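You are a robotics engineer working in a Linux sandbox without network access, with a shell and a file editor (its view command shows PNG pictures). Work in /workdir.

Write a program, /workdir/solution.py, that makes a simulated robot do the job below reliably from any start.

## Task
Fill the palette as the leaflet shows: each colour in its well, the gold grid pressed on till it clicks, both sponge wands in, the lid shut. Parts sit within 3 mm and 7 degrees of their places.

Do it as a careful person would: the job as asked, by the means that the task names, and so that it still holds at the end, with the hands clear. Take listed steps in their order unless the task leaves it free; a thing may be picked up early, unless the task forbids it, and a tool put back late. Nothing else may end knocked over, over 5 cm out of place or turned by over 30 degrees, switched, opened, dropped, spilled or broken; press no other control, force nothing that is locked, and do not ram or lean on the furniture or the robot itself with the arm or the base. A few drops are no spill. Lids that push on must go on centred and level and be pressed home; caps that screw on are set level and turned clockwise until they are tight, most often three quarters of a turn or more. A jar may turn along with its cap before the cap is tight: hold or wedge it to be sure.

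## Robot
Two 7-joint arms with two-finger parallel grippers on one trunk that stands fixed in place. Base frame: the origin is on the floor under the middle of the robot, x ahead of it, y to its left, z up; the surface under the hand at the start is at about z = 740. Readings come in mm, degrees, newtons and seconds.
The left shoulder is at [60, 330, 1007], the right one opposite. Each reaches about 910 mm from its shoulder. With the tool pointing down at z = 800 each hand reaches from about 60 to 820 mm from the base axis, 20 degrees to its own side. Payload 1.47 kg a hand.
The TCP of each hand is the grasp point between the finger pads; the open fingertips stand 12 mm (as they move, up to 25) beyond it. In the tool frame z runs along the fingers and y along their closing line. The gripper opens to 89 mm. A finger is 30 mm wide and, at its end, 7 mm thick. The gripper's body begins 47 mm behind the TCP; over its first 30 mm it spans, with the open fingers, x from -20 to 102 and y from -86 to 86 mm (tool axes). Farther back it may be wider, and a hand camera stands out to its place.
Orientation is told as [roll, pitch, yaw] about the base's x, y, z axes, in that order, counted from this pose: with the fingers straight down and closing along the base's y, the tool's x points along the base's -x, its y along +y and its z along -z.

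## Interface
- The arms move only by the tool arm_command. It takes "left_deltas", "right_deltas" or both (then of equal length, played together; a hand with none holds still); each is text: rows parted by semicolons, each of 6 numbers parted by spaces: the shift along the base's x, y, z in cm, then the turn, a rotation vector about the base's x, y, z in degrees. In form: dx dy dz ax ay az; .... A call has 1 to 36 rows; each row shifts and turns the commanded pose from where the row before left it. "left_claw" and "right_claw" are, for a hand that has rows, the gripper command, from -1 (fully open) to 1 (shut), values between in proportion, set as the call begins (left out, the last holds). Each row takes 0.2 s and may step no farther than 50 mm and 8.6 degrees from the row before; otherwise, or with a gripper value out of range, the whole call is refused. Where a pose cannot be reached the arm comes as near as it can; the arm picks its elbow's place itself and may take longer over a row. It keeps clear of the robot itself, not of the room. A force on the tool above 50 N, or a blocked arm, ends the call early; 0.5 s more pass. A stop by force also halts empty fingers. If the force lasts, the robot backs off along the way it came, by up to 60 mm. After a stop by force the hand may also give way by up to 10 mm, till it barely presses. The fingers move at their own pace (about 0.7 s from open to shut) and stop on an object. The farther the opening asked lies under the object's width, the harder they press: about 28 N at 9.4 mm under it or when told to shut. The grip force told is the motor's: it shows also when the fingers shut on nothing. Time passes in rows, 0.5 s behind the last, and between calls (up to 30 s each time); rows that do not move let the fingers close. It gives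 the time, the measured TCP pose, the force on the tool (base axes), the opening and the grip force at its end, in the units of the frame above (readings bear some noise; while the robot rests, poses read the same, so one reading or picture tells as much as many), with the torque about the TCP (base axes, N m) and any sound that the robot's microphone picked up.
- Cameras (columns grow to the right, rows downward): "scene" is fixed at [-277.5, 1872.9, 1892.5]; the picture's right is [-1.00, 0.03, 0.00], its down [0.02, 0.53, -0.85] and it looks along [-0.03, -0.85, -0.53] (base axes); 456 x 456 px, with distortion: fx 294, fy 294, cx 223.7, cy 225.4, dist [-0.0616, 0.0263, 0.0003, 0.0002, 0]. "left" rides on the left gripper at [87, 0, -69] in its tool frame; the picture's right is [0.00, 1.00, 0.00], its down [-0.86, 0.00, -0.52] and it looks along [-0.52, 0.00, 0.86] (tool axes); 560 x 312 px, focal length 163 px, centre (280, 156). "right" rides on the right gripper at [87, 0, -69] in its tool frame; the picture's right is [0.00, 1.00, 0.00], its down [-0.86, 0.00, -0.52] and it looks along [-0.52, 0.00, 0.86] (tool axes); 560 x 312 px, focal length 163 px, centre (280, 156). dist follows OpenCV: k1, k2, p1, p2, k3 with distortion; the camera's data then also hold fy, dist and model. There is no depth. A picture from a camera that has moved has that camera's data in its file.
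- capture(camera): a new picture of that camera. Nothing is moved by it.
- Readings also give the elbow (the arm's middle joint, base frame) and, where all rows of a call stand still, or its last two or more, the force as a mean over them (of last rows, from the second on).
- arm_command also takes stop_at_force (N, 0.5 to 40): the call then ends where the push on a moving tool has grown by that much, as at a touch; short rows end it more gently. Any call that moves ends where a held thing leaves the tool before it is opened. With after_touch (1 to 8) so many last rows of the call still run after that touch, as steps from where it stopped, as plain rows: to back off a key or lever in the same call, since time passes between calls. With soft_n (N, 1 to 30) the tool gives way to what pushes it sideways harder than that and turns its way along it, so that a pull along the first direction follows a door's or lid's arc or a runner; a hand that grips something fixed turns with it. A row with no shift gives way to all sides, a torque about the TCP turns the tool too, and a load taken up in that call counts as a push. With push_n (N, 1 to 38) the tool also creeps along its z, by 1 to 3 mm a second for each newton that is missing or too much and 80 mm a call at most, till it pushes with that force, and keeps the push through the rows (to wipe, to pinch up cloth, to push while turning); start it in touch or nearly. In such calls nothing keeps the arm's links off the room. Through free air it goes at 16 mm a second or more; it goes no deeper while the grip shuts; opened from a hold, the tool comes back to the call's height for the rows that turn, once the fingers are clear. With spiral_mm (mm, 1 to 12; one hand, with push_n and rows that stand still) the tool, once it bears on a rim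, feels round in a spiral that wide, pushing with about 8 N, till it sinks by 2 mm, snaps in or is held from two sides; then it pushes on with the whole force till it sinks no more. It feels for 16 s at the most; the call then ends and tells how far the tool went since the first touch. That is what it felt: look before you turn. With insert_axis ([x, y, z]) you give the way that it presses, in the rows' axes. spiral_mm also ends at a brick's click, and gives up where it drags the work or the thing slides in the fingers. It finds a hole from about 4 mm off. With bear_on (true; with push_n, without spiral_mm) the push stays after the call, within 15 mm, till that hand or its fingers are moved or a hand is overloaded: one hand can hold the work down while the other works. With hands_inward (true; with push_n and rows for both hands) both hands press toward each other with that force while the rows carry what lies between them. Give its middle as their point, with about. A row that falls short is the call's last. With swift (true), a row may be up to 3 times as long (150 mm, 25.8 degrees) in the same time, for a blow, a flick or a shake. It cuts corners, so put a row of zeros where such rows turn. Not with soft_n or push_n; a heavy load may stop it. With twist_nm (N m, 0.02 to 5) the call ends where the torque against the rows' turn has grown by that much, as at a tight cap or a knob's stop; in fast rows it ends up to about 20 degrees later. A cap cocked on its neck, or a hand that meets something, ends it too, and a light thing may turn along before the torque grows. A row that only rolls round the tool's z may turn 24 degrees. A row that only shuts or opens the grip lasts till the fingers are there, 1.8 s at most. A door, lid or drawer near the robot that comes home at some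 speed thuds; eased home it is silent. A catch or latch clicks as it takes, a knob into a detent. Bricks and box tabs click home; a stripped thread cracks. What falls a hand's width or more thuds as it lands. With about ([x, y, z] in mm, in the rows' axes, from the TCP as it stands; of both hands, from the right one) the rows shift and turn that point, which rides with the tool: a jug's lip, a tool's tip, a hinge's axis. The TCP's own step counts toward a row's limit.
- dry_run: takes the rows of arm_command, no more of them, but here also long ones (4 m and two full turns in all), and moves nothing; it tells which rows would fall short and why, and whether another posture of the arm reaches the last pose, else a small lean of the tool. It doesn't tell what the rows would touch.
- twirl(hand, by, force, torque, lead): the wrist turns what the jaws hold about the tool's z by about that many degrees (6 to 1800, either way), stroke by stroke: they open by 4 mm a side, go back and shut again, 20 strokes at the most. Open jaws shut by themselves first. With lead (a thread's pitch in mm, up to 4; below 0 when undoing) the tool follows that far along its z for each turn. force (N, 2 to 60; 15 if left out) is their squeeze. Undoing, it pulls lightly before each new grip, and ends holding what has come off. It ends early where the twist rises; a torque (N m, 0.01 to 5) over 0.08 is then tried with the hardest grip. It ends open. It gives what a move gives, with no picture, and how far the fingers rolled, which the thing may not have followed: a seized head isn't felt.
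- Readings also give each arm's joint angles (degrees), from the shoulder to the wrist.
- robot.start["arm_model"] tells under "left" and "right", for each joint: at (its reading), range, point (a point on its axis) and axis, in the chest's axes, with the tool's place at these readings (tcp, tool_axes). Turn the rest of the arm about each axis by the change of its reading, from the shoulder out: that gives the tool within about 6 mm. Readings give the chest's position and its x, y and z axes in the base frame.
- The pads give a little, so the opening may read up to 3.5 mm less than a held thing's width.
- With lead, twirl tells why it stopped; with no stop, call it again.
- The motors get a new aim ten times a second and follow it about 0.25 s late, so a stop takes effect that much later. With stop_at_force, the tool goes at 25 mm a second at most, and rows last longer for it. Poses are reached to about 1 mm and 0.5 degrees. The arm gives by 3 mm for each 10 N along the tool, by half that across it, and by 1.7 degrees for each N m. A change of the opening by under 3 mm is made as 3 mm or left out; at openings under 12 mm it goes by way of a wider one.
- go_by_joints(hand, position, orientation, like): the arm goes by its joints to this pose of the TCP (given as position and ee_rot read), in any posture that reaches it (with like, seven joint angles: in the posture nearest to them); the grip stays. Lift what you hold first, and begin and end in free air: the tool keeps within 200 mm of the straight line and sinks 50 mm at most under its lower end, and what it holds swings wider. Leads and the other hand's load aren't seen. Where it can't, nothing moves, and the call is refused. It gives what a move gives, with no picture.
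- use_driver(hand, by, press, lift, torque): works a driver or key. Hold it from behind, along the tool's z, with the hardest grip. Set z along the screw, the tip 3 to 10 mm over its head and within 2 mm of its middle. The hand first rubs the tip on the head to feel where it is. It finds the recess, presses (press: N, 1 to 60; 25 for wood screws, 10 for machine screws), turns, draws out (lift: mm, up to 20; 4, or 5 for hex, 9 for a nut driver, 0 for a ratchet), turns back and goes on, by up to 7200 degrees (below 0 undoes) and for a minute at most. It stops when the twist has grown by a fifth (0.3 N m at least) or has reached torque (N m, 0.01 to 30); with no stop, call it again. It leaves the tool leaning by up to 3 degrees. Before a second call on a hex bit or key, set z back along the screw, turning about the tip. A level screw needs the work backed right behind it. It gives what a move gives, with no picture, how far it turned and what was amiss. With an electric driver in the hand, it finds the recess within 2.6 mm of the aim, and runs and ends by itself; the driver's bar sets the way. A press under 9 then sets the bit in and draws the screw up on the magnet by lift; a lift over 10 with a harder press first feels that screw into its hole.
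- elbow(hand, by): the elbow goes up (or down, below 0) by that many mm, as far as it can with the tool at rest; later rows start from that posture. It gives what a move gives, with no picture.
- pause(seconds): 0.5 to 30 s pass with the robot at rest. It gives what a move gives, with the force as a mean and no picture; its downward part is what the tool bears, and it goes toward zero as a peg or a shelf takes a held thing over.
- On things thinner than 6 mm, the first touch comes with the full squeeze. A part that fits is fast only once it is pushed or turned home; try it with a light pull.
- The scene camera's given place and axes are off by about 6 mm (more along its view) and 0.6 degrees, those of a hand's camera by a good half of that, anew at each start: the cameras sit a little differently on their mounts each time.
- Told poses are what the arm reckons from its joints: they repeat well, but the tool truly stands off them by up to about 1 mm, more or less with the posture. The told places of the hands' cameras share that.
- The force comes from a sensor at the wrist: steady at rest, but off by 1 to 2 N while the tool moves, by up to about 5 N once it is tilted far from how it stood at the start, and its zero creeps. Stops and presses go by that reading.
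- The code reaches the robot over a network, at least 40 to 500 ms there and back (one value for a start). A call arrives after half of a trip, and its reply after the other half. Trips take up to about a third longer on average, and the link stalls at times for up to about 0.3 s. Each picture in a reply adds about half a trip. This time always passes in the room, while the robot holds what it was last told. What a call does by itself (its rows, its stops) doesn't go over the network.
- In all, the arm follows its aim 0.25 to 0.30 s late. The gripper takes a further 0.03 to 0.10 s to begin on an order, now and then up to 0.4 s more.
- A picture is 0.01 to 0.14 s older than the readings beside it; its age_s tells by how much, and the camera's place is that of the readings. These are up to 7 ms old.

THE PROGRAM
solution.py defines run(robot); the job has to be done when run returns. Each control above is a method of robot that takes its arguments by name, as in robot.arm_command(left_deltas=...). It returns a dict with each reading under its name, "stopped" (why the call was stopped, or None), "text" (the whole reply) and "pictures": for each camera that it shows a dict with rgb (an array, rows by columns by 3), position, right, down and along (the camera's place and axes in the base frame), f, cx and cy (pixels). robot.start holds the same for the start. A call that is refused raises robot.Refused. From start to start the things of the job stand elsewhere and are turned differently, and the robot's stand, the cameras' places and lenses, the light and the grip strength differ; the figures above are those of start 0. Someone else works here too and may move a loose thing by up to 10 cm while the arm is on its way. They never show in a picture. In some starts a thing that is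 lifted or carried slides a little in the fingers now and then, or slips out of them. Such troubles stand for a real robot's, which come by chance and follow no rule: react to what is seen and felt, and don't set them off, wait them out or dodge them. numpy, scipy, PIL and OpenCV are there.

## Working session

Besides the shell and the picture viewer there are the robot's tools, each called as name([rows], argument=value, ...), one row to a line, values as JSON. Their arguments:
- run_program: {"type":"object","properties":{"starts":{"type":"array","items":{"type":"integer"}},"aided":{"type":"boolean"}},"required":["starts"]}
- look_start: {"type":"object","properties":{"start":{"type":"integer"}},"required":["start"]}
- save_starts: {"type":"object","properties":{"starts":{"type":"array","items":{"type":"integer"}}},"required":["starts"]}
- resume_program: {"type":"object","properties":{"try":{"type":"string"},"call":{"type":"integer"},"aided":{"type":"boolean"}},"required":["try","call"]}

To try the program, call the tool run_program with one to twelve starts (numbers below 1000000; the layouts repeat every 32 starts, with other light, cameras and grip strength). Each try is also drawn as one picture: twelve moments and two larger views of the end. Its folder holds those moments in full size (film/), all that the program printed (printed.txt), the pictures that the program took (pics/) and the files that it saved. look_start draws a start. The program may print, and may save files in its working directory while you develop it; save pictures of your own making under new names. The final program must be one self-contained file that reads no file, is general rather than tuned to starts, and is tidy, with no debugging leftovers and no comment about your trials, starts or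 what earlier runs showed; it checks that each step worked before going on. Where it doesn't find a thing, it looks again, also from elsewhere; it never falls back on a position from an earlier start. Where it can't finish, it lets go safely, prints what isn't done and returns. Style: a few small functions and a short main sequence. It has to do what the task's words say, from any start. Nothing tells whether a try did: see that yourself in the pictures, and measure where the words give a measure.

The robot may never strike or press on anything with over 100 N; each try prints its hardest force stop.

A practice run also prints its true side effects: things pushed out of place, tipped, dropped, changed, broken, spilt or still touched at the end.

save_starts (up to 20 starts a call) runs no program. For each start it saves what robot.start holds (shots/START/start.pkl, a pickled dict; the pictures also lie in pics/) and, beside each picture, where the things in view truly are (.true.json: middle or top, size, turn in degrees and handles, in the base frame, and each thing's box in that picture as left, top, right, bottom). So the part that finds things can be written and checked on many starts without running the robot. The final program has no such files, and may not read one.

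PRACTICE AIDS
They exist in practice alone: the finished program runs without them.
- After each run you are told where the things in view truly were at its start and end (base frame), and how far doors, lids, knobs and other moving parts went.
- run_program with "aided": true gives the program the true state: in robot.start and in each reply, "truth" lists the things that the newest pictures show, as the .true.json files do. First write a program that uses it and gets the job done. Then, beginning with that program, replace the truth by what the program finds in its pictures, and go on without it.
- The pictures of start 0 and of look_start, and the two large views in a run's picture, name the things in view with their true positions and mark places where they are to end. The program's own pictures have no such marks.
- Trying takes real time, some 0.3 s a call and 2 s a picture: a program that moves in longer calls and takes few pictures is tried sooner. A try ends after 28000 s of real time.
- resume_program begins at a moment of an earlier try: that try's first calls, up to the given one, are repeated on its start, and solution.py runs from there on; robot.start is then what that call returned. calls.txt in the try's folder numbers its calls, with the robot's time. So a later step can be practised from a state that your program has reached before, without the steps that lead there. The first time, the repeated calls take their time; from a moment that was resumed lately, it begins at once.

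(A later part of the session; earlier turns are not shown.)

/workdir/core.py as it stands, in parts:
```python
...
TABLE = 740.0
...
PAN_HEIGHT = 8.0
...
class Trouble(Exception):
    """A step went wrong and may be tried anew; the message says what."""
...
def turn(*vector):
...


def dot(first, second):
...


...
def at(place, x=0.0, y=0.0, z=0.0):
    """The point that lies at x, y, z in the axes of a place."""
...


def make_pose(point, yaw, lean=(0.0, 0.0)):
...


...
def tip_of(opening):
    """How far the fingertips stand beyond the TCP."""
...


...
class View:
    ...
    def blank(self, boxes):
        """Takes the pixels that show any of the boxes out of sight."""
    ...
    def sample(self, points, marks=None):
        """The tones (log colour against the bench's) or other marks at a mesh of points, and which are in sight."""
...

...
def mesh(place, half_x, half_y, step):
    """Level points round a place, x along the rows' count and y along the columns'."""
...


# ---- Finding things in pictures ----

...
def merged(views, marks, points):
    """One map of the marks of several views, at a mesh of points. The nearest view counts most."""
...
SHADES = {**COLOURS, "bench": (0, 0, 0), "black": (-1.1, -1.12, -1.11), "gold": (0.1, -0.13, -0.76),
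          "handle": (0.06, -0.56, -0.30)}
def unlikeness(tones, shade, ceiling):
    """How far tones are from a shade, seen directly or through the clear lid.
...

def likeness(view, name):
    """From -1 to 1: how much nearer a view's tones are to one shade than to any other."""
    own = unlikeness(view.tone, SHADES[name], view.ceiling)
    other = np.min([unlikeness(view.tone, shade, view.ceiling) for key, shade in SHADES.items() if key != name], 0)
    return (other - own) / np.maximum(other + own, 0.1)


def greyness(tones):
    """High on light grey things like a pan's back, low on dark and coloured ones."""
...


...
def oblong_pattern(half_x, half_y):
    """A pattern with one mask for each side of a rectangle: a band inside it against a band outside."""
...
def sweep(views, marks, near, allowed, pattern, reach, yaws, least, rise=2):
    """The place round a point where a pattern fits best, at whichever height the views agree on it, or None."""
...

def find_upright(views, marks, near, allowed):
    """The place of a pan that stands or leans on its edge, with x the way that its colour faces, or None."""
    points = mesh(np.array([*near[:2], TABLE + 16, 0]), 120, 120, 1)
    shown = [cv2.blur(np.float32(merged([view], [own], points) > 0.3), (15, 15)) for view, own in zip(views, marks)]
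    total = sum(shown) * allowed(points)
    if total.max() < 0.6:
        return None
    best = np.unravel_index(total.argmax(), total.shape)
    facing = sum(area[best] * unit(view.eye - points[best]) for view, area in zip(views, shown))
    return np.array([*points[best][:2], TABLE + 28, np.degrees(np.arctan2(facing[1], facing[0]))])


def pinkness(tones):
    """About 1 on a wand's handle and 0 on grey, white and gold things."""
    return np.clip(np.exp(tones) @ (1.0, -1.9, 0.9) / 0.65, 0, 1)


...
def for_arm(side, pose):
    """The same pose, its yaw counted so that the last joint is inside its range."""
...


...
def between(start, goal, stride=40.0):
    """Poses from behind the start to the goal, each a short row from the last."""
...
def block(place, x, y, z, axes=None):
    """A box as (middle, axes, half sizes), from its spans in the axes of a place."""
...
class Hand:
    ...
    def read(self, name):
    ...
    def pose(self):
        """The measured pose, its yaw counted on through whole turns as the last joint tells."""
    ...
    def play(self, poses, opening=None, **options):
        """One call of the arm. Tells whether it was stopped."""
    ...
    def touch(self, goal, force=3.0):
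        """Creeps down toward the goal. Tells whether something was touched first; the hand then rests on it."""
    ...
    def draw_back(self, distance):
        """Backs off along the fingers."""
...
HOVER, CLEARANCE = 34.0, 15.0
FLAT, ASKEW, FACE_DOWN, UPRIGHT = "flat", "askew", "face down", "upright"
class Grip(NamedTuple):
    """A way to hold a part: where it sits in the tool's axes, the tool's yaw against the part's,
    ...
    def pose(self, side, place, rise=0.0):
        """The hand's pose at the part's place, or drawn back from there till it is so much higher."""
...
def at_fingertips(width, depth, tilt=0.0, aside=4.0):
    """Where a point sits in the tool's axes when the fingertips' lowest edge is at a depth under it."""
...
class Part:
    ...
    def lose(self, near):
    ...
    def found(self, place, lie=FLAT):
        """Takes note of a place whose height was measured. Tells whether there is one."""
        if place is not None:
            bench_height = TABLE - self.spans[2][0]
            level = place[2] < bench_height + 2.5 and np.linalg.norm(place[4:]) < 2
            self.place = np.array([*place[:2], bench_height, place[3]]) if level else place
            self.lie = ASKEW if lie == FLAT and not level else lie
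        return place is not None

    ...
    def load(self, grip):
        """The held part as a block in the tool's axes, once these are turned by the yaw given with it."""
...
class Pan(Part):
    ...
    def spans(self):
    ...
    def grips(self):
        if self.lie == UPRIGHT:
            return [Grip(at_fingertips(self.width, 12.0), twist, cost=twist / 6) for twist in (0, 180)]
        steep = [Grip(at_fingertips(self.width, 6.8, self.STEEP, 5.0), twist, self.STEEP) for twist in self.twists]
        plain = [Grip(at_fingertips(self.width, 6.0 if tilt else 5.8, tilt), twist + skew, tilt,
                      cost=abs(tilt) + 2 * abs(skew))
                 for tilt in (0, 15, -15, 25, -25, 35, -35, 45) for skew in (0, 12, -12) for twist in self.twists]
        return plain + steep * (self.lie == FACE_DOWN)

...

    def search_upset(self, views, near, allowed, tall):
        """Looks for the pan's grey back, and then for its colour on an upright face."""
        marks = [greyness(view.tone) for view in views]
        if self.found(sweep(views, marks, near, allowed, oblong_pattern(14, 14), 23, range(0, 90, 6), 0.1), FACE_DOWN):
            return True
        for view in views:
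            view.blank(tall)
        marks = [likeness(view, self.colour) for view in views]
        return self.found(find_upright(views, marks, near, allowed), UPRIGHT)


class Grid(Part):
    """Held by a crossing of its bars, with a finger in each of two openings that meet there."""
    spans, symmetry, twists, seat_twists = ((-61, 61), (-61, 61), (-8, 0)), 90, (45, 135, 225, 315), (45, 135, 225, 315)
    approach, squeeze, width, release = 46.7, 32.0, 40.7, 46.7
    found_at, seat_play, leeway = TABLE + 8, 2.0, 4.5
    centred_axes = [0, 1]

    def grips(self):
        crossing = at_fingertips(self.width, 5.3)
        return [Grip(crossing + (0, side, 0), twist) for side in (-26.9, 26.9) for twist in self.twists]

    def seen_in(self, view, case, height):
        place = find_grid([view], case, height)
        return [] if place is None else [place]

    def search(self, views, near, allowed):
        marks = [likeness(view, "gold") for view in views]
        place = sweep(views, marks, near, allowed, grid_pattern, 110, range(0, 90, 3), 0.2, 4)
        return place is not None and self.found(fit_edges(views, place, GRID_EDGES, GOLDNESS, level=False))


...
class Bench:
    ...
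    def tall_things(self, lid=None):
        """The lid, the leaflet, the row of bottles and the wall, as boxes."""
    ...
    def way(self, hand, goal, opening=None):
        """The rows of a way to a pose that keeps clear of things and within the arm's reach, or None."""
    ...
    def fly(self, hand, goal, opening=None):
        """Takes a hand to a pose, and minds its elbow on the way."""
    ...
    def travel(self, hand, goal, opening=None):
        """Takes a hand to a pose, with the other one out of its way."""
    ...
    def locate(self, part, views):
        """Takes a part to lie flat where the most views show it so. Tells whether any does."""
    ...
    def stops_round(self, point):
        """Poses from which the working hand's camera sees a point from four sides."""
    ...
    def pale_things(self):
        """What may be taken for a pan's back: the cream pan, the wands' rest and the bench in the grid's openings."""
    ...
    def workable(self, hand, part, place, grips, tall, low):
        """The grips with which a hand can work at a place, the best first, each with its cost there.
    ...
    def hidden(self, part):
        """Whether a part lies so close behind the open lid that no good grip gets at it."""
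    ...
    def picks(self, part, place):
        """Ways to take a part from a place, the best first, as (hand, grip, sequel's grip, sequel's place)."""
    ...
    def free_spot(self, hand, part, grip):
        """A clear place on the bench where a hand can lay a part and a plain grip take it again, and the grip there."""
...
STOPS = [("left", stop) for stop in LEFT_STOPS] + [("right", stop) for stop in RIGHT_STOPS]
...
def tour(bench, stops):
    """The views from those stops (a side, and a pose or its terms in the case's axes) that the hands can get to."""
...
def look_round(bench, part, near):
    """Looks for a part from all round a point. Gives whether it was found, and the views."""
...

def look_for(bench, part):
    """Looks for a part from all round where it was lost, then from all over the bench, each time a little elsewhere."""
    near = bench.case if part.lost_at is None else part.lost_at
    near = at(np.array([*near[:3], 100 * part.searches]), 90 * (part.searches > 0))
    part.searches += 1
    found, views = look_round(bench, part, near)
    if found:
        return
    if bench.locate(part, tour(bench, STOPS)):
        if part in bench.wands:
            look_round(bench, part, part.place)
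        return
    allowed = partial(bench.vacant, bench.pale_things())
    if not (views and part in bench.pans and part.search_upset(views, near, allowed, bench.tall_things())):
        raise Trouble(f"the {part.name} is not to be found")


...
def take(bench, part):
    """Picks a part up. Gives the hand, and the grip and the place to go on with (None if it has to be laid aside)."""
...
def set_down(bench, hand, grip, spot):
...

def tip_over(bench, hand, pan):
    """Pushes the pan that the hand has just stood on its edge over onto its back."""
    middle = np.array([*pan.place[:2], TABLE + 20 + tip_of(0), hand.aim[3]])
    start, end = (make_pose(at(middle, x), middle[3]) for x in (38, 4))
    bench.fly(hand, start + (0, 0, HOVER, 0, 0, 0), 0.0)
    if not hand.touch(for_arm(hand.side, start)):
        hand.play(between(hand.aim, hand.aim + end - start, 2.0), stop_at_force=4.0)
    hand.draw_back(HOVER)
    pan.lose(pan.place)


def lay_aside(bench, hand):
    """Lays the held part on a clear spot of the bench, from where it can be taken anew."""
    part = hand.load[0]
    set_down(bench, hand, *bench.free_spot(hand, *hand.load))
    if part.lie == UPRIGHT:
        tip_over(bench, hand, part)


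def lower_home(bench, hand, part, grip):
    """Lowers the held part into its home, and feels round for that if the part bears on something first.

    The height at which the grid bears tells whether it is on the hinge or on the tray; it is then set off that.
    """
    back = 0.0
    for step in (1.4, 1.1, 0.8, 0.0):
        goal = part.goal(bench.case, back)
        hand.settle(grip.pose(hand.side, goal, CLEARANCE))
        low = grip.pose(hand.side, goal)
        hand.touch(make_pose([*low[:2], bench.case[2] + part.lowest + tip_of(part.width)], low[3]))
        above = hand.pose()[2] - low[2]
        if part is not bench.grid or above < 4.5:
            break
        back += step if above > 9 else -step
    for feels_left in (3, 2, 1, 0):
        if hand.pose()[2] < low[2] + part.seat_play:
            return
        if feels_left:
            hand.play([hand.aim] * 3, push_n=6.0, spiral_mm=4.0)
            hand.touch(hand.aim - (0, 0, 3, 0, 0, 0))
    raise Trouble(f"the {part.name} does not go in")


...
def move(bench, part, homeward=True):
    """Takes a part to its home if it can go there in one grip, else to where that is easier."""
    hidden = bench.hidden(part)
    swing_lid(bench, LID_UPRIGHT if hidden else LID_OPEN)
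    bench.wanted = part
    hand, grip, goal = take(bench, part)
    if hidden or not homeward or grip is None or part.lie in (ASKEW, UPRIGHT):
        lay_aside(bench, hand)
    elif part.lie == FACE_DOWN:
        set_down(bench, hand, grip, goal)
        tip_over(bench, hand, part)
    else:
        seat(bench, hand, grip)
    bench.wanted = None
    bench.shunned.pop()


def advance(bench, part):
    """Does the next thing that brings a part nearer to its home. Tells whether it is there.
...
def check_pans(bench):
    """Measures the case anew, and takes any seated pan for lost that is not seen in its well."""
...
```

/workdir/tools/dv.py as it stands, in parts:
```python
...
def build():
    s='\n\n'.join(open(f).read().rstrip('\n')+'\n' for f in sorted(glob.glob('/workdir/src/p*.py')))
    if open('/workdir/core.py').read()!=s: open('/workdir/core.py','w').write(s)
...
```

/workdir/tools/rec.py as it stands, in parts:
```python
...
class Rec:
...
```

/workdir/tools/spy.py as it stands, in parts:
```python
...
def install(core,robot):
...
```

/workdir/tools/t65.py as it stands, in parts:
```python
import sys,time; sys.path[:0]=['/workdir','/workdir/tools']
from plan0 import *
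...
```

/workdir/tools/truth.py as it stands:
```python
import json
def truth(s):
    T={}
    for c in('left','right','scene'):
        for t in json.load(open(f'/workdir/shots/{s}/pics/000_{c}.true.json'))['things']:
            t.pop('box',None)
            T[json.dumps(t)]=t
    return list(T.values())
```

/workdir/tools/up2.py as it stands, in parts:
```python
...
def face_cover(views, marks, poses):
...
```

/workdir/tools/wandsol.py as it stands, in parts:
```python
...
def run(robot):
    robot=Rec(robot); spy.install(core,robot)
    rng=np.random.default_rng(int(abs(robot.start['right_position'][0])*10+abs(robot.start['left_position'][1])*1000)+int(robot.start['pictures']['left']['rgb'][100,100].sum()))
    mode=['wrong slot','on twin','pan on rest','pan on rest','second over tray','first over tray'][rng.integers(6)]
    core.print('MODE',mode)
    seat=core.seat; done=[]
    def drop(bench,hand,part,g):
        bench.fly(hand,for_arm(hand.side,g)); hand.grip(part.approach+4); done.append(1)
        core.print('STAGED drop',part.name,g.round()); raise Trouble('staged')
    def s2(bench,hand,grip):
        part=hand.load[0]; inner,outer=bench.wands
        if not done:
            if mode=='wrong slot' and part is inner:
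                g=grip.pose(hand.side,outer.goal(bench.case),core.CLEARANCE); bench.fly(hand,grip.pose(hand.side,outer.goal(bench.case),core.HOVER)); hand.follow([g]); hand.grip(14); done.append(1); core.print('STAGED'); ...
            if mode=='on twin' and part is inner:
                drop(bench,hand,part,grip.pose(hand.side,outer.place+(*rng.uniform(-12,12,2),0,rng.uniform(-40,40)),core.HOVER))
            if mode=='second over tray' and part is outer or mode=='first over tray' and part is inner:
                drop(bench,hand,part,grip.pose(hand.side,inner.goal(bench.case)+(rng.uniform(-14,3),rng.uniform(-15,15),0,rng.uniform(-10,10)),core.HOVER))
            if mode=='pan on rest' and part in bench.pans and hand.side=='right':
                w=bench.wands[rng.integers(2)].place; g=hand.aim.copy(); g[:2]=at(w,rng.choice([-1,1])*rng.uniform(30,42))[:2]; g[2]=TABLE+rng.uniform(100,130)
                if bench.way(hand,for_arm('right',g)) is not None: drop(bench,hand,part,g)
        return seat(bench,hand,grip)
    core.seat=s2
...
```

```bash
cd /workdir && ls src && python - <<'E'
import glob
F={f:open(f).read() for f in glob.glob('src/p*.py')}
def rep(a,b):
    hit=[f for f in F if a in F[f]]; assert len(hit)==1 and F[hit[0]].count(a)==1,(a,hit)
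    F[hit[0]]=F[hit[0]].replace(a,b)
rep('''def likeness(view, name):
    """From -1 to 1: how much nearer a view's tones are to one shade than to any other."""
    own = unlikeness(view.tone, SHADES[name], view.ceiling)
''','''def likeness(view, name, dimmings=(0.0,)):
    """From -1 to 1: how much nearer a view's tones are to one shade, however dimmed, than to any other."""
    own = np.min([unlikeness(view.tone, np.subtract(SHADES[name], dim), view.ceiling) for dim in dimmings], 0)
''')
s=[t for t in F.values() if 'def find_upright' in t][0]
old=s[s.index('def find_upright'):s.index('def pinkness')]
rep(old,'''def face_cover(views, marks, faces):
    """For places of a pan's face (x, y, z of its middle, yaw, pitch): the marks that it covers in the views."""
    axes = Rotation.from_euler("yz", faces[:, [4, 3]], degrees=True).as_matrix()
    points = faces[:, None, :3] + mesh(np.zeros(4), 11, 11, 5.5).reshape(-1, 3)[:, :2] @ axes[..., 1:].swapaxes(1, 2)
    cover = 0
    for view, own in zip(views, marks):
        values, seen = view.sample(points, own)
        rays = view.eye - faces[:, :3]
        cover += (values * seen).mean(1) * (200 * np.maximum(dot(axes[..., 0], rays), 0) / dot(rays, rays))[:, 0]
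    return cover


def fit_face(views, marks, guess):
    """The cover and the place of the steep face that fits the marks round a guessed point best."""
    x, y = guess[:2, None] + np.arange(-15, 16, 5)
    faces = np.array(list(itertools.product(x, y, TABLE + np.arange(12, 34, 7), range(0, 360, 20), (0, -20, -40))))
    steps = np.array(list(itertools.product((-1, 0, 1), repeat=5))) * (2.5, 2.5, 3, 10, 10)
    for scale in (1, 1, 0.5, 0.5, 0.25):
        cover = face_cover(views, marks, faces)
        face = faces[cover.argmax()]
        faces = face + scale * steps
    return cover.max(), face


def find_upright(views, colour, case, allowed, least):
    """The place of a pan that stands or leans on its edge, with x the way that its colour faces, or None."""
    marks = [cv2.morphologyEx(np.clip(3 * likeness(view, colour, (0.0, 0.7)), -1, 1), cv2.MORPH_OPEN, np.ones((3, 3)))
             for view in views]
    points = mesh(np.array([*at(case, -20, -30)[:2], TABLE + 20, 0]), 270, 400, 2.5)
    shown = sum(np.float32(merged([view], [own], points) > 0) for view, own in zip(views, marks))
    shown = cv2.GaussianBlur(shown, (0, 0), 2.5) * allowed(points)
    guesses = points[(shown == cv2.dilate(shown, np.ones((15, 15)))) & (shown > 0.6)]
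    cover, face = max((fit_face(views, marks, guess) for guess in guesses), key=lambda fit: fit[0], default=(0, None))
    return np.array([*at(face, -PAN_HEIGHT / 2, 0, 14), face[3]]) if cover > least else None


''')
rep('''            bench_height = TABLE - self.spans[2][0]
''','''            self.lie = lie
            bench_height = TABLE - self.spans[2][0]
''')
rep('''            self.lie = ASKEW if lie == FLAT and not level else lie
''','''            if lie == FLAT and not level:
                self.lie = ASKEW
''')
rep('''            return [Grip(at_fingertips(self.width, 12.0), twist, cost=twist / 6) for twist in (0, 180)]
''','''            return [Grip(at_fingertips(self.width, 14.0), twist, roll=roll, cost=3 * abs(roll))
                    for twist in (0, 180) for roll in (0, 12, -12)]
''')
s=[t for t in F.values() if 'def search_upset' in t][0]
old=s[s.index('    def search_upset'):s.index('class Grid')]
rep(old,'''    def search_back(self, views, near, allowed):
        marks = [greyness(view.tone) for view in views]
        place = sweep(views, marks, near, allowed, oblong_pattern(14, 14), 23, range(0, 90, 6), 0.1)
        return self.found(place, FACE_DOWN)


''')
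rep('''def look_for(bench, part):
''','''def look_on_edge(bench, pan, views):
    """Looks in the views for a pan that stands on its edge, and makes sure of it from before its face."""
    def stand(least):
        for view in views:
            view.blank([*bench.tall_things()[1:], block(bench.case, (-900, -250), (-900, 900), (-13, -11))])
        return find_upright(views, pan.colour, bench.case, partial(bench.vacant, []), least)

    place = stand(0.1)
    if place is None:
        return False
    views = views + tour(bench, bench.stops_round(at(place, 40)))
    return pan.found(stand(0.3), UPRIGHT)


def look_for(bench, part):
''')
rep('''    if bench.locate(part, tour(bench, STOPS)):
        if part in bench.wands:
            look_round(bench, part, part.place)
        return
    allowed = partial(bench.vacant, bench.pale_things())
    if not (views and part in bench.pans and part.search_upset(views, near, allowed, bench.tall_things())):
        raise Trouble(f"the {part.name} is not to be found")
''','''    overviews = tour(bench, STOPS)
    if bench.locate(part, overviews):
        if part in bench.wands:
            look_round(bench, part, part.place)
        return
    if part in bench.pans and views:
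        if look_on_edge(bench, part, views + overviews):
            return
        if part.search_back(views, near, partial(bench.vacant, bench.pale_things())):
            return
    raise Trouble(f"the {part.name} is not to be found")
''')
s=[t for t in F.values() if 'def tip_over' in t][0]
old=s[s.index('def tip_over'):s.index('def lower_home')]
rep(old,'''def tip_over(bench, hand, pan, facing, yaw):
    """With the hand at a yaw, pushes a pan that stands on its edge and faces a certain way over onto its back."""
    middle = np.array([*pan.place[:2], max(pan.place[2] - 8, TABLE + 20) + tip_of(0), facing])
    fingers = np.abs(turn(0, 0, yaw - facing)[0]) @ (15, 8, 0)
    start, end = (make_pose(at(middle, fingers + x), yaw) for x in (23, -11))
    bench.travel(hand, start + (0, 0, HOVER, 0, 0, 0), 0.0)
    if not hand.touch(for_arm(hand.side, start)):
        hand.play(between(hand.aim, hand.aim + end - start, 2.0), stop_at_force=4.0)
    hand.draw_back(HOVER)
    pan.lose(pan.place)


def lay_aside(bench, hand):
    """Lays the held part on a clear spot of the bench, from where it can be taken anew."""
    part, grip = hand.load
    set_down(bench, hand, *bench.free_spot(hand, part, grip))
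    if part.lie == UPRIGHT:
        tip_over(bench, hand, part, hand.aim[3] - grip.twist, hand.aim[3])


''')
rep('''    bench.wanted = part
    hand, grip, goal = take(bench, part)
''','''    if part.lie == UPRIGHT and not bench.picks(part, part.place):
        tip_over(bench, bench.hands["right"], part, part.place[3], bench.case[3])
        return
    bench.wanted = part
    hand, grip, goal = take(bench, part)
''')
rep('''        tip_over(bench, hand, part)
    else:''','''        tip_over(bench, hand, part, hand.aim[3], hand.aim[3])
    else:''')
for f,t in F.items(): open(f,'w').write(t)
E
python tools/dv.py; awk 'length>120' core.py; diff core.py candidate_v8.py | grep -c '^[<>]'
```

```text
p1_base.py
p2_find.py
p3_move.py
p4_parts.py
p5_bench.py
p6_steps.py
114
```

```bash
cd /workdir && cat > tools/edgesol.py <<'E'
import sys,time; sys.path[:0]=['/workdir','/workdir/tools']
import core, numpy as np
from rec import Rec
import spy
from core import at,TABLE,for_arm,Trouble,Grip,at_fingertips,UPRIGHT,FACE_DOWN,FLAT,HOVER
class Slab(core.Pan):
    squeeze,width,release,approach=0.0,8.0,20.0,30.0
    def grips(s): return [Grip(at_fingertips(8,12.0),t) for t in(90,270)]
    def fills(s,w): return 4<w<11
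def run(robot):
    robot=Rec(robot); spy.install(core,robot)
    rng=np.random.default_rng(int(abs(robot.start['right_position'][0])*10+abs(robot.start['left_position'][1])*1000)+int(robot.start['pictures']['left']['rgb'][100,100].sum()))
    move=core.move; done=[]; chosen=set(rng.choice(9,3,replace=False))
    def stage(bench,part):
        part.lie=FACE_DOWN; P=bench.picks(part,part.place)
        if not P or P[0][2] is None: part.lie=FLAT; return
        bench.wanted=part
        try: hand,grip,goal=core.take(bench,part); core.set_down(bench,hand,grip,goal)
        finally: part.lie=FLAT
        place=np.array([*goal[:2],TABLE+28,hand.aim[3]+180]); part.place,part.lie=place,UPRIGHT
        mode=rng.choice(['bench','faces','faces','sides','hinge','hinge']); core.print('MODE',mode,part.name,place.round())
        if mode!='bench':
            old=part.__class__,part.least_width
            if mode!='sides': part.__class__,part.least_width=Slab,3.0
            try:
                hand,_,_=core.take(bench,part); grip=hand.load[1]
                for k in range(200):
                    x,y=(rng.uniform(28,50),rng.uniform(-50,50)) if mode=='hinge' else (rng.uniform(-85,50),rng.uniform(-52,52))
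                    place=np.array([*at(bench.case,x,y,28+8*(x<-58)),rng.uniform(0,360)])
                    if any(p.seated and np.abs(p.place[:2]-place[:2]).max()<26 for p in bench.pans) and k<150: continue
                    g=grip._replace(roll=0.0)
                    if bench.workable(hand,part,place,[g],bench.tall_things(),[]) and bench.way(hand,g.pose(hand.side,place,HOVER)) is not None: break
                bench.fly(hand,g.pose(hand.side,place,HOVER)); hand.touch(g.pose(hand.side,place,-8.0)); core.release(hand,g,place)
                core.print('STAGED',part.name,place.round(),'rel',round(x),round(y))
            finally: part.__class__,part.least_width=old
        part.lie=FLAT; part.place=place+(*rng.uniform(-40,40,2),0,0)
        raise Trouble('staged')
    def m2(bench,part,homeward=True):
        if part in bench.pans and bench.pans.index(part) in chosen and part not in done and part.lie==FLAT and not bench.hidden(part) and bench.lid>100:
            done.append(part); stage(bench,part)
        return move(bench,part,homeward)
    core.move=m2
    core.fit_grid=lambda b:(core.check_pans(b),all(core.advance(b,p) for p in b.pans))[1]
    core.lay_wands=core.shut_lid=lambda b:True
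    core.run(robot)
E
cp tools/edgesol.py solution.py
```

```text
(no output)
```

run_program(starts=[3020,3021,3022,3023,3024,3025], aided=true)

```text
start 3020: the program ran to its end; ended at 887 s after 445 calls; force stops 0; side effects: none; picture: runs/047_start3020/film.png
truly, at the start (base frame, mm): cream colour pan middle [401.0, -71.0, 744.0], turned -164.0 degrees; yellow colour pan middle [422.0, -238.0, 744.0], turned 121.0 degrees; orange colour pan middle [661.0, -460.0, 744.0], turned 7.0 degrees; pink colour pan middle [458.0, -129.0, 744.0], turned 94.0 degrees; red colour pan middle [477.0, -243.0, 744.0], turned -167.0 degrees; brown colour pan middle [423.0, 100.0, 744.0], turned 142.0 degrees; green colour pan middle [731.0, -246.0, 744.0], turned -5.0 degrees; blue colour pan middle [466.0, 30.0, 744.0], turned -136.0 degrees; purple colour pan middle [605.0, -247.0, 744.0], turned 48.0 degrees; sponge wand middle [566.0, -340.0, 755.0], turned -160.0 degrees; sponge wand middle [607.0, -325.0, 755.0], turned -160.0 degrees; gold grid middle [597.0, 114.0, 744.0], turned -28.0 degrees; applicator rest middle [586.0, -333.0, 748.0], turned -70.0 degrees; balm stick middle [396.0, 250.0, 771.0], turned -84.0 degrees; cream jar middle [461.0, 250.0, 760.0], turned -84.0 degrees; serum bottle middle [526.0, 250.0, 778.0], turned -84.0 degrees
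truly, at the end (base frame, mm): cream colour pan middle [624.0, -82.0, 752.0], turned -90.0 degrees; yellow colour pan middle [624.0, -120.0, 752.0], turned -90.0 degrees; orange colour pan middle [624.0, -159.0, 752.0], turned 90.0 degrees; pink colour pan middle [586.0, -82.0, 752.0], turned 90.0 degrees; red colour pan middle [586.0, -120.0, 752.0], turned 180.0 degrees; brown colour pan middle [585.0, -159.0, 752.0], turned 180.0 degrees; green colour pan middle [548.0, -82.0, 752.0], turned 0.0 degrees; blue colour pan middle [547.0, -120.0, 752.0], turned -90.0 degrees; purple colour pan middle [547.0, -159.0, 752.0], turned 90.0 degrees; sponge wand middle [566.0, -340.0, 755.0], turned -160.0 degrees; sponge wand middle [607.0, -325.0, 755.0], turned -160.0 degrees; gold grid middle [597.0, 114.0, 744.0], turned -28.0 degrees; palette lid middle [681.0, -121.0, 839.0], turned to 112.0 degrees (shut 0.0, open 112.0); palette case middle [572.0, -121.0, 754.0], turned -90.0 degrees; applicator rest middle [586.0, -333.0, 748.0], turned -70.0 degrees; leaflet middle [879.0, -243.0, 873.0], turned -92.0 degrees
truly, parts that move: palette lid turns from 0 (shut) to 112 (open) degrees: 112 at the start, 112 to 112 on the way, 112 at the end
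[37] MODE faces cream pan [401. -70. 768. -75.]
[52] STAGED cream pan [ 605. -159.  780.  313.] rel 19 -39
[52] staged
[232] MODE faces red pan [ 477. -243.  768.  -79.]
[243] STAGED red pan [ 546. -149.  780.  266.] rel -41 -30
[243] staged
[367] the right hand was stopped in row 10 (right hand): the held thing left the tool

start 3021: the program ran to its end; ended at 976 s after 445 calls; force stops 0; side effects: none; picture: runs/047_start3021/film.png
truly, at the start (base frame, mm): cream colour pan middle [387.0, -99.0, 744.0], turned 72.0 degrees; yellow colour pan middle [342.0, -189.0, 744.0], turned -27.0 degrees; orange colour pan middle [462.0, -241.0, 744.0], turned -23.0 degrees; pink colour pan middle [512.0, 167.0, 744.0], turned 126.0 degrees; red colour pan middle [330.0, -74.0, 744.0], turned 14.0 degrees; brown colour pan middle [381.0, 12.0, 744.0], turned -19.0 degrees; green colour pan middle [436.0, -326.0, 744.0], turned -55.0 degrees; blue colour pan middle [675.0, -74.0, 744.0], turned 168.0 degrees; purple colour pan middle [368.0, 220.0, 744.0], turned 109.0 degrees; sponge wand middle [610.0, -303.0, 755.0], turned -151.0 degrees; sponge wand middle [649.0, -282.0, 755.0], turned -151.0 degrees; gold grid middle [634.0, 152.0, 744.0], turned 9.0 degrees; applicator rest middle [629.0, -293.0, 748.0], turned -61.0 degrees; palette lid middle [631.0, -70.0, 839.0], turned to 112.0 degrees (shut 0.0, open 112.0); palette case middle [522.0, -70.0, 754.0], turned -90.0 degrees; balm stick middle [346.0, 300.0, 771.0], turned -84.0 degrees
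truly, at the end (base frame, mm): cream colour pan middle [574.0, -32.0, 752.0], turned 90.0 degrees; yellow colour pan middle [573.0, -69.0, 752.0], turned 0.0 degrees; orange colour pan middle [573.0, -108.0, 752.0], turned 0.0 degrees; pink colour pan middle [535.0, -31.0, 752.0], turned 180.0 degrees; red colour pan middle [536.0, -69.0, 752.0], turned 0.0 degrees; brown colour pan middle [535.0, -108.0, 752.0], turned 0.0 degrees; green colour pan middle [497.0, -31.0, 752.0], turned 0.0 degrees; blue colour pan middle [498.0, -69.0, 752.0], turned 180.0 degrees; purple colour pan middle [498.0, -107.0, 752.0], turned 0.0 degrees; sponge wand middle [610.0, -303.0, 755.0], turned -151.0 degrees; sponge wand middle [649.0, -282.0, 755.0], turned -151.0 degrees; gold grid middle [634.0, 152.0, 744.0], turned 9.0 degrees; palette lid middle [631.0, -70.0, 839.0], turned to 112.0 degrees (shut 0.0, open 112.0); palette case middle [522.0, -69.0, 754.0], turned -90.0 degrees; balm stick middle [346.0, 300.0, 771.0], turned -84.0 degrees; gift tray middle [476.0, 460.0, 758.0], turned -90.0 degrees
truly, parts that move: palette lid turns from 0 (shut) to 112 (open) degrees: 112 at the start, 80.9 to 112 on the way, 112 at the end
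[36] the blue pan is not where it was
[99] MODE hinge yellow pan [ 342. -189.  768.  153.]
[112] STAGED yellow pan [565. -96. 780. 233.] rel 30 -27
[112] staged
[166] the fingers missed the yellow pan
[350] the right hand was stopped in row 9 (right hand): the held thing left the tool

start 3022: the program ran to its end; ended at 453 s after 247 calls; force stops 0; side effects: none; picture: runs/047_start3022/film.png
truly, at the start (base frame, mm): cream colour pan middle [341.0, 63.0, 744.0], turned -143.0 degrees; yellow colour pan middle [374.0, -332.0, 744.0], turned 86.0 degrees; orange colour pan middle [624.0, -208.0, 744.0], turned -46.0 degrees; pink colour pan middle [446.0, 242.0, 744.0], turned 144.0 degrees; red colour pan middle [358.0, -195.0, 744.0], turned -140.0 degrees; brown colour pan middle [502.0, -228.0, 744.0], turned -115.0 degrees; green colour pan middle [332.0, 0.0, 744.0], turned -149.0 degrees; blue colour pan middle [454.0, 70.0, 744.0], turned 36.0 degrees; purple colour pan middle [533.0, 241.0, 744.0], turned 65.0 degrees; sponge wand middle [481.0, -318.0, 755.0], turned 172.0 degrees; sponge wand middle [524.0, -324.0, 755.0], turned 172.0 degrees; gold grid middle [570.0, 126.0, 744.0], turned 175.0 degrees; serum bottle middle [476.0, 300.0, 778.0], turned -84.0 degrees; cream jar middle [411.0, 300.0, 760.0], turned -84.0 degrees; soap carton middle [546.0, 300.0, 765.0], turned -84.0 degrees; balm stick middle [346.0, 300.0, 771.0], turned -84.0 degrees
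truly, at the end (base frame, mm): cream colour pan middle [575.0, -31.0, 752.0], turned -90.0 degrees; yellow colour pan middle [574.0, -69.0, 752.0], turned -180.0 degrees; orange colour pan middle [574.0, -107.0, 752.0], turned 0.0 degrees; pink colour pan middle [536.0, -31.0, 752.0], turned -180.0 degrees; red colour pan middle [537.0, -69.0, 752.0], turned -90.0 degrees; brown colour pan middle [537.0, -107.0, 752.0], turned -90.0 degrees; green colour pan middle [499.0, -31.0, 752.0], turned -90.0 degrees; blue colour pan middle [499.0, -69.0, 752.0], turned 90.0 degrees; purple colour pan middle [499.0, -108.0, 752.0], turned 90.0 degrees; sponge wand middle [481.0, -318.0, 755.0], turned 172.0 degrees; sponge wand middle [524.0, -324.0, 755.0], turned 172.0 degrees; gold grid middle [570.0, 126.0, 744.0], turned 175.0 degrees; palette lid middle [632.0, -69.0, 839.0], turned to 112.0 degrees (shut 0.0, open 112.0); palette case middle [523.0, -69.0, 754.0], turned -90.0 degrees; leaflet middle [830.0, -26.0, 873.0], turned -80.0 degrees; balm stick middle [346.0, 300.0, 771.0], turned -84.0 degrees
truly, parts that move: palette lid turns from 0 (shut) to 112 (open) degrees: 112 at the start, 112 to 112 on the way, 112 at the end

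start 3023: the program ran to its end; ended at 501 s after 277 calls; force stops 0; side effects: none; picture: runs/047_start3023/film.png
truly, at the start (base frame, mm): cream colour pan middle [621.0, -71.0, 744.0], turned 160.0 degrees; yellow colour pan middle [278.0, -225.0, 744.0], turned 153.0 degrees; red colour pan middle [301.0, 26.0, 744.0], turned -55.0 degrees; brown colour pan middle [419.0, 195.0, 744.0], turned 120.0 degrees; green colour pan middle [371.0, -224.0, 744.0], turned 39.0 degrees; purple colour pan middle [438.0, 119.0, 744.0], turned -148.0 degrees; sponge wand middle [515.0, -275.0, 755.0], turned 164.0 degrees; sponge wand middle [557.0, -287.0, 755.0], turned 164.0 degrees; gold grid middle [551.0, 154.0, 744.0], turned -3.0 degrees; palette lid middle [531.0, -70.0, 839.0], turned to 112.0 degrees (shut 0.0, open 112.0); applicator rest middle [535.0, -281.0, 748.0], turned -106.0 degrees; palette case middle [422.0, -70.0, 754.0], turned -90.0 degrees; toner bottle middle [521.0, 300.0, 785.0], turned -84.0 degrees; soap carton middle [446.0, 300.0, 765.0], turned -84.0 degrees; serum bottle middle [376.0, 300.0, 778.0], turned -84.0 degrees; cream jar middle [311.0, 300.0, 760.0], turned -84.0 degrees
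truly, at the end (base frame, mm): cream colour pan middle [473.0, -31.0, 752.0], turned -180.0 degrees; yellow colour pan middle [474.0, -69.0, 752.0], turned -180.0 degrees; orange colour pan middle [473.0, -108.0, 752.0], turned 90.0 degrees; pink colour pan middle [435.0, -31.0, 752.0], turned -180.0 degrees; red colour pan middle [435.0, -69.0, 752.0], turned 0.0 degrees; brown colour pan middle [436.0, -108.0, 752.0], turned 90.0 degrees; green colour pan middle [397.0, -31.0, 752.0], turned 90.0 degrees; blue colour pan middle [397.0, -70.0, 752.0], turned -90.0 degrees; purple colour pan middle [397.0, -108.0, 752.0], turned -90.0 degrees; sponge wand middle [515.0, -275.0, 755.0], turned 164.0 degrees; sponge wand middle [557.0, -287.0, 755.0], turned 164.0 degrees; gold grid middle [551.0, 154.0, 744.0], turned -3.0 degrees; palette lid middle [531.0, -70.0, 839.0], turned to 112.0 degrees (shut 0.0, open 112.0); palette case middle [422.0, -70.0, 754.0], turned -90.0 degrees; gift tray middle [376.0, 460.0, 758.0], turned -90.0 degrees; serum bottle middle [376.0, 300.0, 778.0], turned -84.0 degrees
truly, parts that move: palette lid turns from 0 (shut) to 112 (open) degrees: 112 at the start, 80.8 to 112 on the way, 112 at the end
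[66] the right hand was stopped in row 13 (right hand): the held thing left the tool
[156] the right hand fell short of a pose

start 3024: the program ran to its end; ended at 872 s after 388 calls; force stops 0; side effects: none; picture: runs/047_start3024/film.png
truly, at the start (base frame, mm): cream colour pan middle [511.0, 134.0, 744.0], turned -24.0 degrees; yellow colour pan middle [348.0, -167.0, 744.0], turned 114.0 degrees; orange colour pan middle [420.0, -309.0, 744.0], turned -148.0 degrees; pink colour pan middle [379.0, 66.0, 744.0], turned 169.0 degrees; red colour pan middle [675.0, -85.0, 744.0], turned 63.0 degrees; brown colour pan middle [524.0, -219.0, 744.0], turned 111.0 degrees; green colour pan middle [352.0, -92.0, 744.0], turned 117.0 degrees; blue colour pan middle [342.0, -318.0, 744.0], turned -29.0 degrees; purple colour pan middle [396.0, -12.0, 744.0], turned 98.0 degrees; sponge wand middle [616.0, -272.0, 755.0], turned 153.0 degrees; sponge wand middle [656.0, -292.0, 755.0], turned 153.0 degrees; gold grid middle [365.0, 170.0, 744.0], turned 171.0 degrees; palette lid middle [631.0, -70.0, 839.0], turned to 112.0 degrees (shut 0.0, open 112.0); serum bottle middle [476.0, 300.0, 778.0], turned -84.0 degrees; applicator rest middle [635.0, -282.0, 748.0], turned -117.0 degrees; palette case middle [522.0, -70.0, 754.0], turned -90.0 degrees
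truly, at the end (base frame, mm): cream colour pan middle [574.0, -31.0, 752.0], turned 90.0 degrees; yellow colour pan middle [574.0, -69.0, 752.0], turned 180.0 degrees; orange colour pan middle [574.0, -107.0, 752.0], turned -90.0 degrees; pink colour pan middle [536.0, -31.0, 752.0], turned -90.0 degrees; red colour pan middle [537.0, -69.0, 752.0], turned -180.0 degrees; brown colour pan middle [536.0, -107.0, 752.0], turned -180.0 degrees; green colour pan middle [499.0, -31.0, 752.0], turned 180.0 degrees; blue colour pan middle [498.0, -69.0, 752.0], turned 0.0 degrees; purple colour pan middle [498.0, -107.0, 752.0], turned 90.0 degrees; sponge wand middle [616.0, -272.0, 755.0], turned 153.0 degrees; sponge wand middle [656.0, -292.0, 755.0], turned 153.0 degrees; gold grid middle [365.0, 170.0, 744.0], turned 171.0 degrees; palette lid middle [631.0, -69.0, 839.0], turned to 112.0 degrees (shut 0.0, open 112.0); palette case middle [522.0, -69.0, 754.0], turned -90.0 degrees; balm stick middle [346.0, 300.0, 771.0], turned -84.0 degrees; leaflet middle [822.0, 14.0, 873.0], turned -89.0 degrees
truly, parts that move: palette lid turns from 0 (shut) to 112 (open) degrees: 112 at the start, 81.4 to 112 on the way, 112 at the end
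[60] the fingers missed the cream pan
[146] MODE faces pink pan [380.  66. 768. 439.]
[160] STAGED pink pan [477. -27. 788.  85.] rel -59 43
[160] staged
[259] the right hand was stopped in row 10 (right hand): the held thing left the tool

start 3025: the program ran to its end; ended at 1722 s after 682 calls; force stops 0; side effects: none; picture: runs/047_start3025/film.png
truly, at the start (base frame, mm): cream colour pan middle [719.0, -124.0, 744.0], turned 46.0 degrees; yellow colour pan middle [377.0, -175.0, 744.0], turned -126.0 degrees; orange colour pan middle [409.0, -86.0, 744.0], turned -81.0 degrees; pink colour pan middle [520.0, 192.0, 744.0], turned 14.0 degrees; red colour pan middle [628.0, -268.0, 744.0], turned 83.0 degrees; brown colour pan middle [454.0, 100.0, 744.0], turned 23.0 degrees; green colour pan middle [386.0, -401.0, 744.0], turned -95.0 degrees; blue colour pan middle [405.0, 20.0, 744.0], turned 18.0 degrees; purple colour pan middle [754.0, -69.0, 744.0], turned 151.0 degrees; sponge wand middle [497.0, -287.0, 755.0], turned -161.0 degrees; sponge wand middle [539.0, -273.0, 755.0], turned -161.0 degrees; gold grid middle [598.0, 87.0, 744.0], turned -87.0 degrees; applicator rest middle [517.0, -280.0, 748.0], turned -71.0 degrees; balm stick middle [396.0, 250.0, 771.0], turned -84.0 degrees; cream jar middle [461.0, 250.0, 760.0], turned -84.0 degrees; palette case middle [572.0, -120.0, 754.0], turned -90.0 degrees
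truly, at the end (base frame, mm): cream colour pan middle [623.0, -80.0, 752.0], turned 1.0 degrees; yellow colour pan middle [625.0, -118.0, 752.0], turned -89.0 degrees; orange colour pan middle [620.0, -153.0, 764.0], turned -179.0 degrees; pink colour pan middle [520.0, 192.0, 744.0], turned 14.0 degrees; red colour pan middle [628.0, -268.0, 744.0], turned 83.0 degrees; brown colour pan middle [454.0, 100.0, 744.0], turned 23.0 degrees; purple colour pan middle [488.0, 0.0, 744.0], turned 180.0 degrees; sponge wand middle [497.0, -287.0, 755.0], turned -161.0 degrees; sponge wand middle [539.0, -273.0, 755.0], turned -161.0 degrees; gold grid middle [598.0, 87.0, 744.0], turned -87.0 degrees; palette lid middle [681.0, -118.0, 839.0], turned to 112.0 degrees (shut 0.0, open 112.0); palette case middle [573.0, -120.0, 754.0], turned -89.0 degrees; applicator rest middle [517.0, -280.0, 748.0], turned -71.0 degrees; leaflet middle [896.0, -147.0, 873.0], turned -92.0 degrees; balm stick middle [396.0, 250.0, 771.0], turned -84.0 degrees; gift tray middle [526.0, 410.0, 758.0], turned -90.0 degrees
truly, parts that move: palette lid turns from 0 (shut) to 112 (open) degrees: 112 at the start, 81.6 to 112 on the way, 112 at the end
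[119] MODE hinge orange pan [410. -86. 768. -81.]
[133] STAGED orange pan [ 615. -153.  780.  304.] rel 29 -33
[133] staged
[681] Not done, as a step failed again and again: the orange pan is not in, the pink pan is not in, the red pan is not in, the brown pan is not in, the green pan is not in, the blue pan is not in, the purple pan is not in, the gold grid is not in, the inner wand is not in, the outer wand is not in, the lid is not shut.
```

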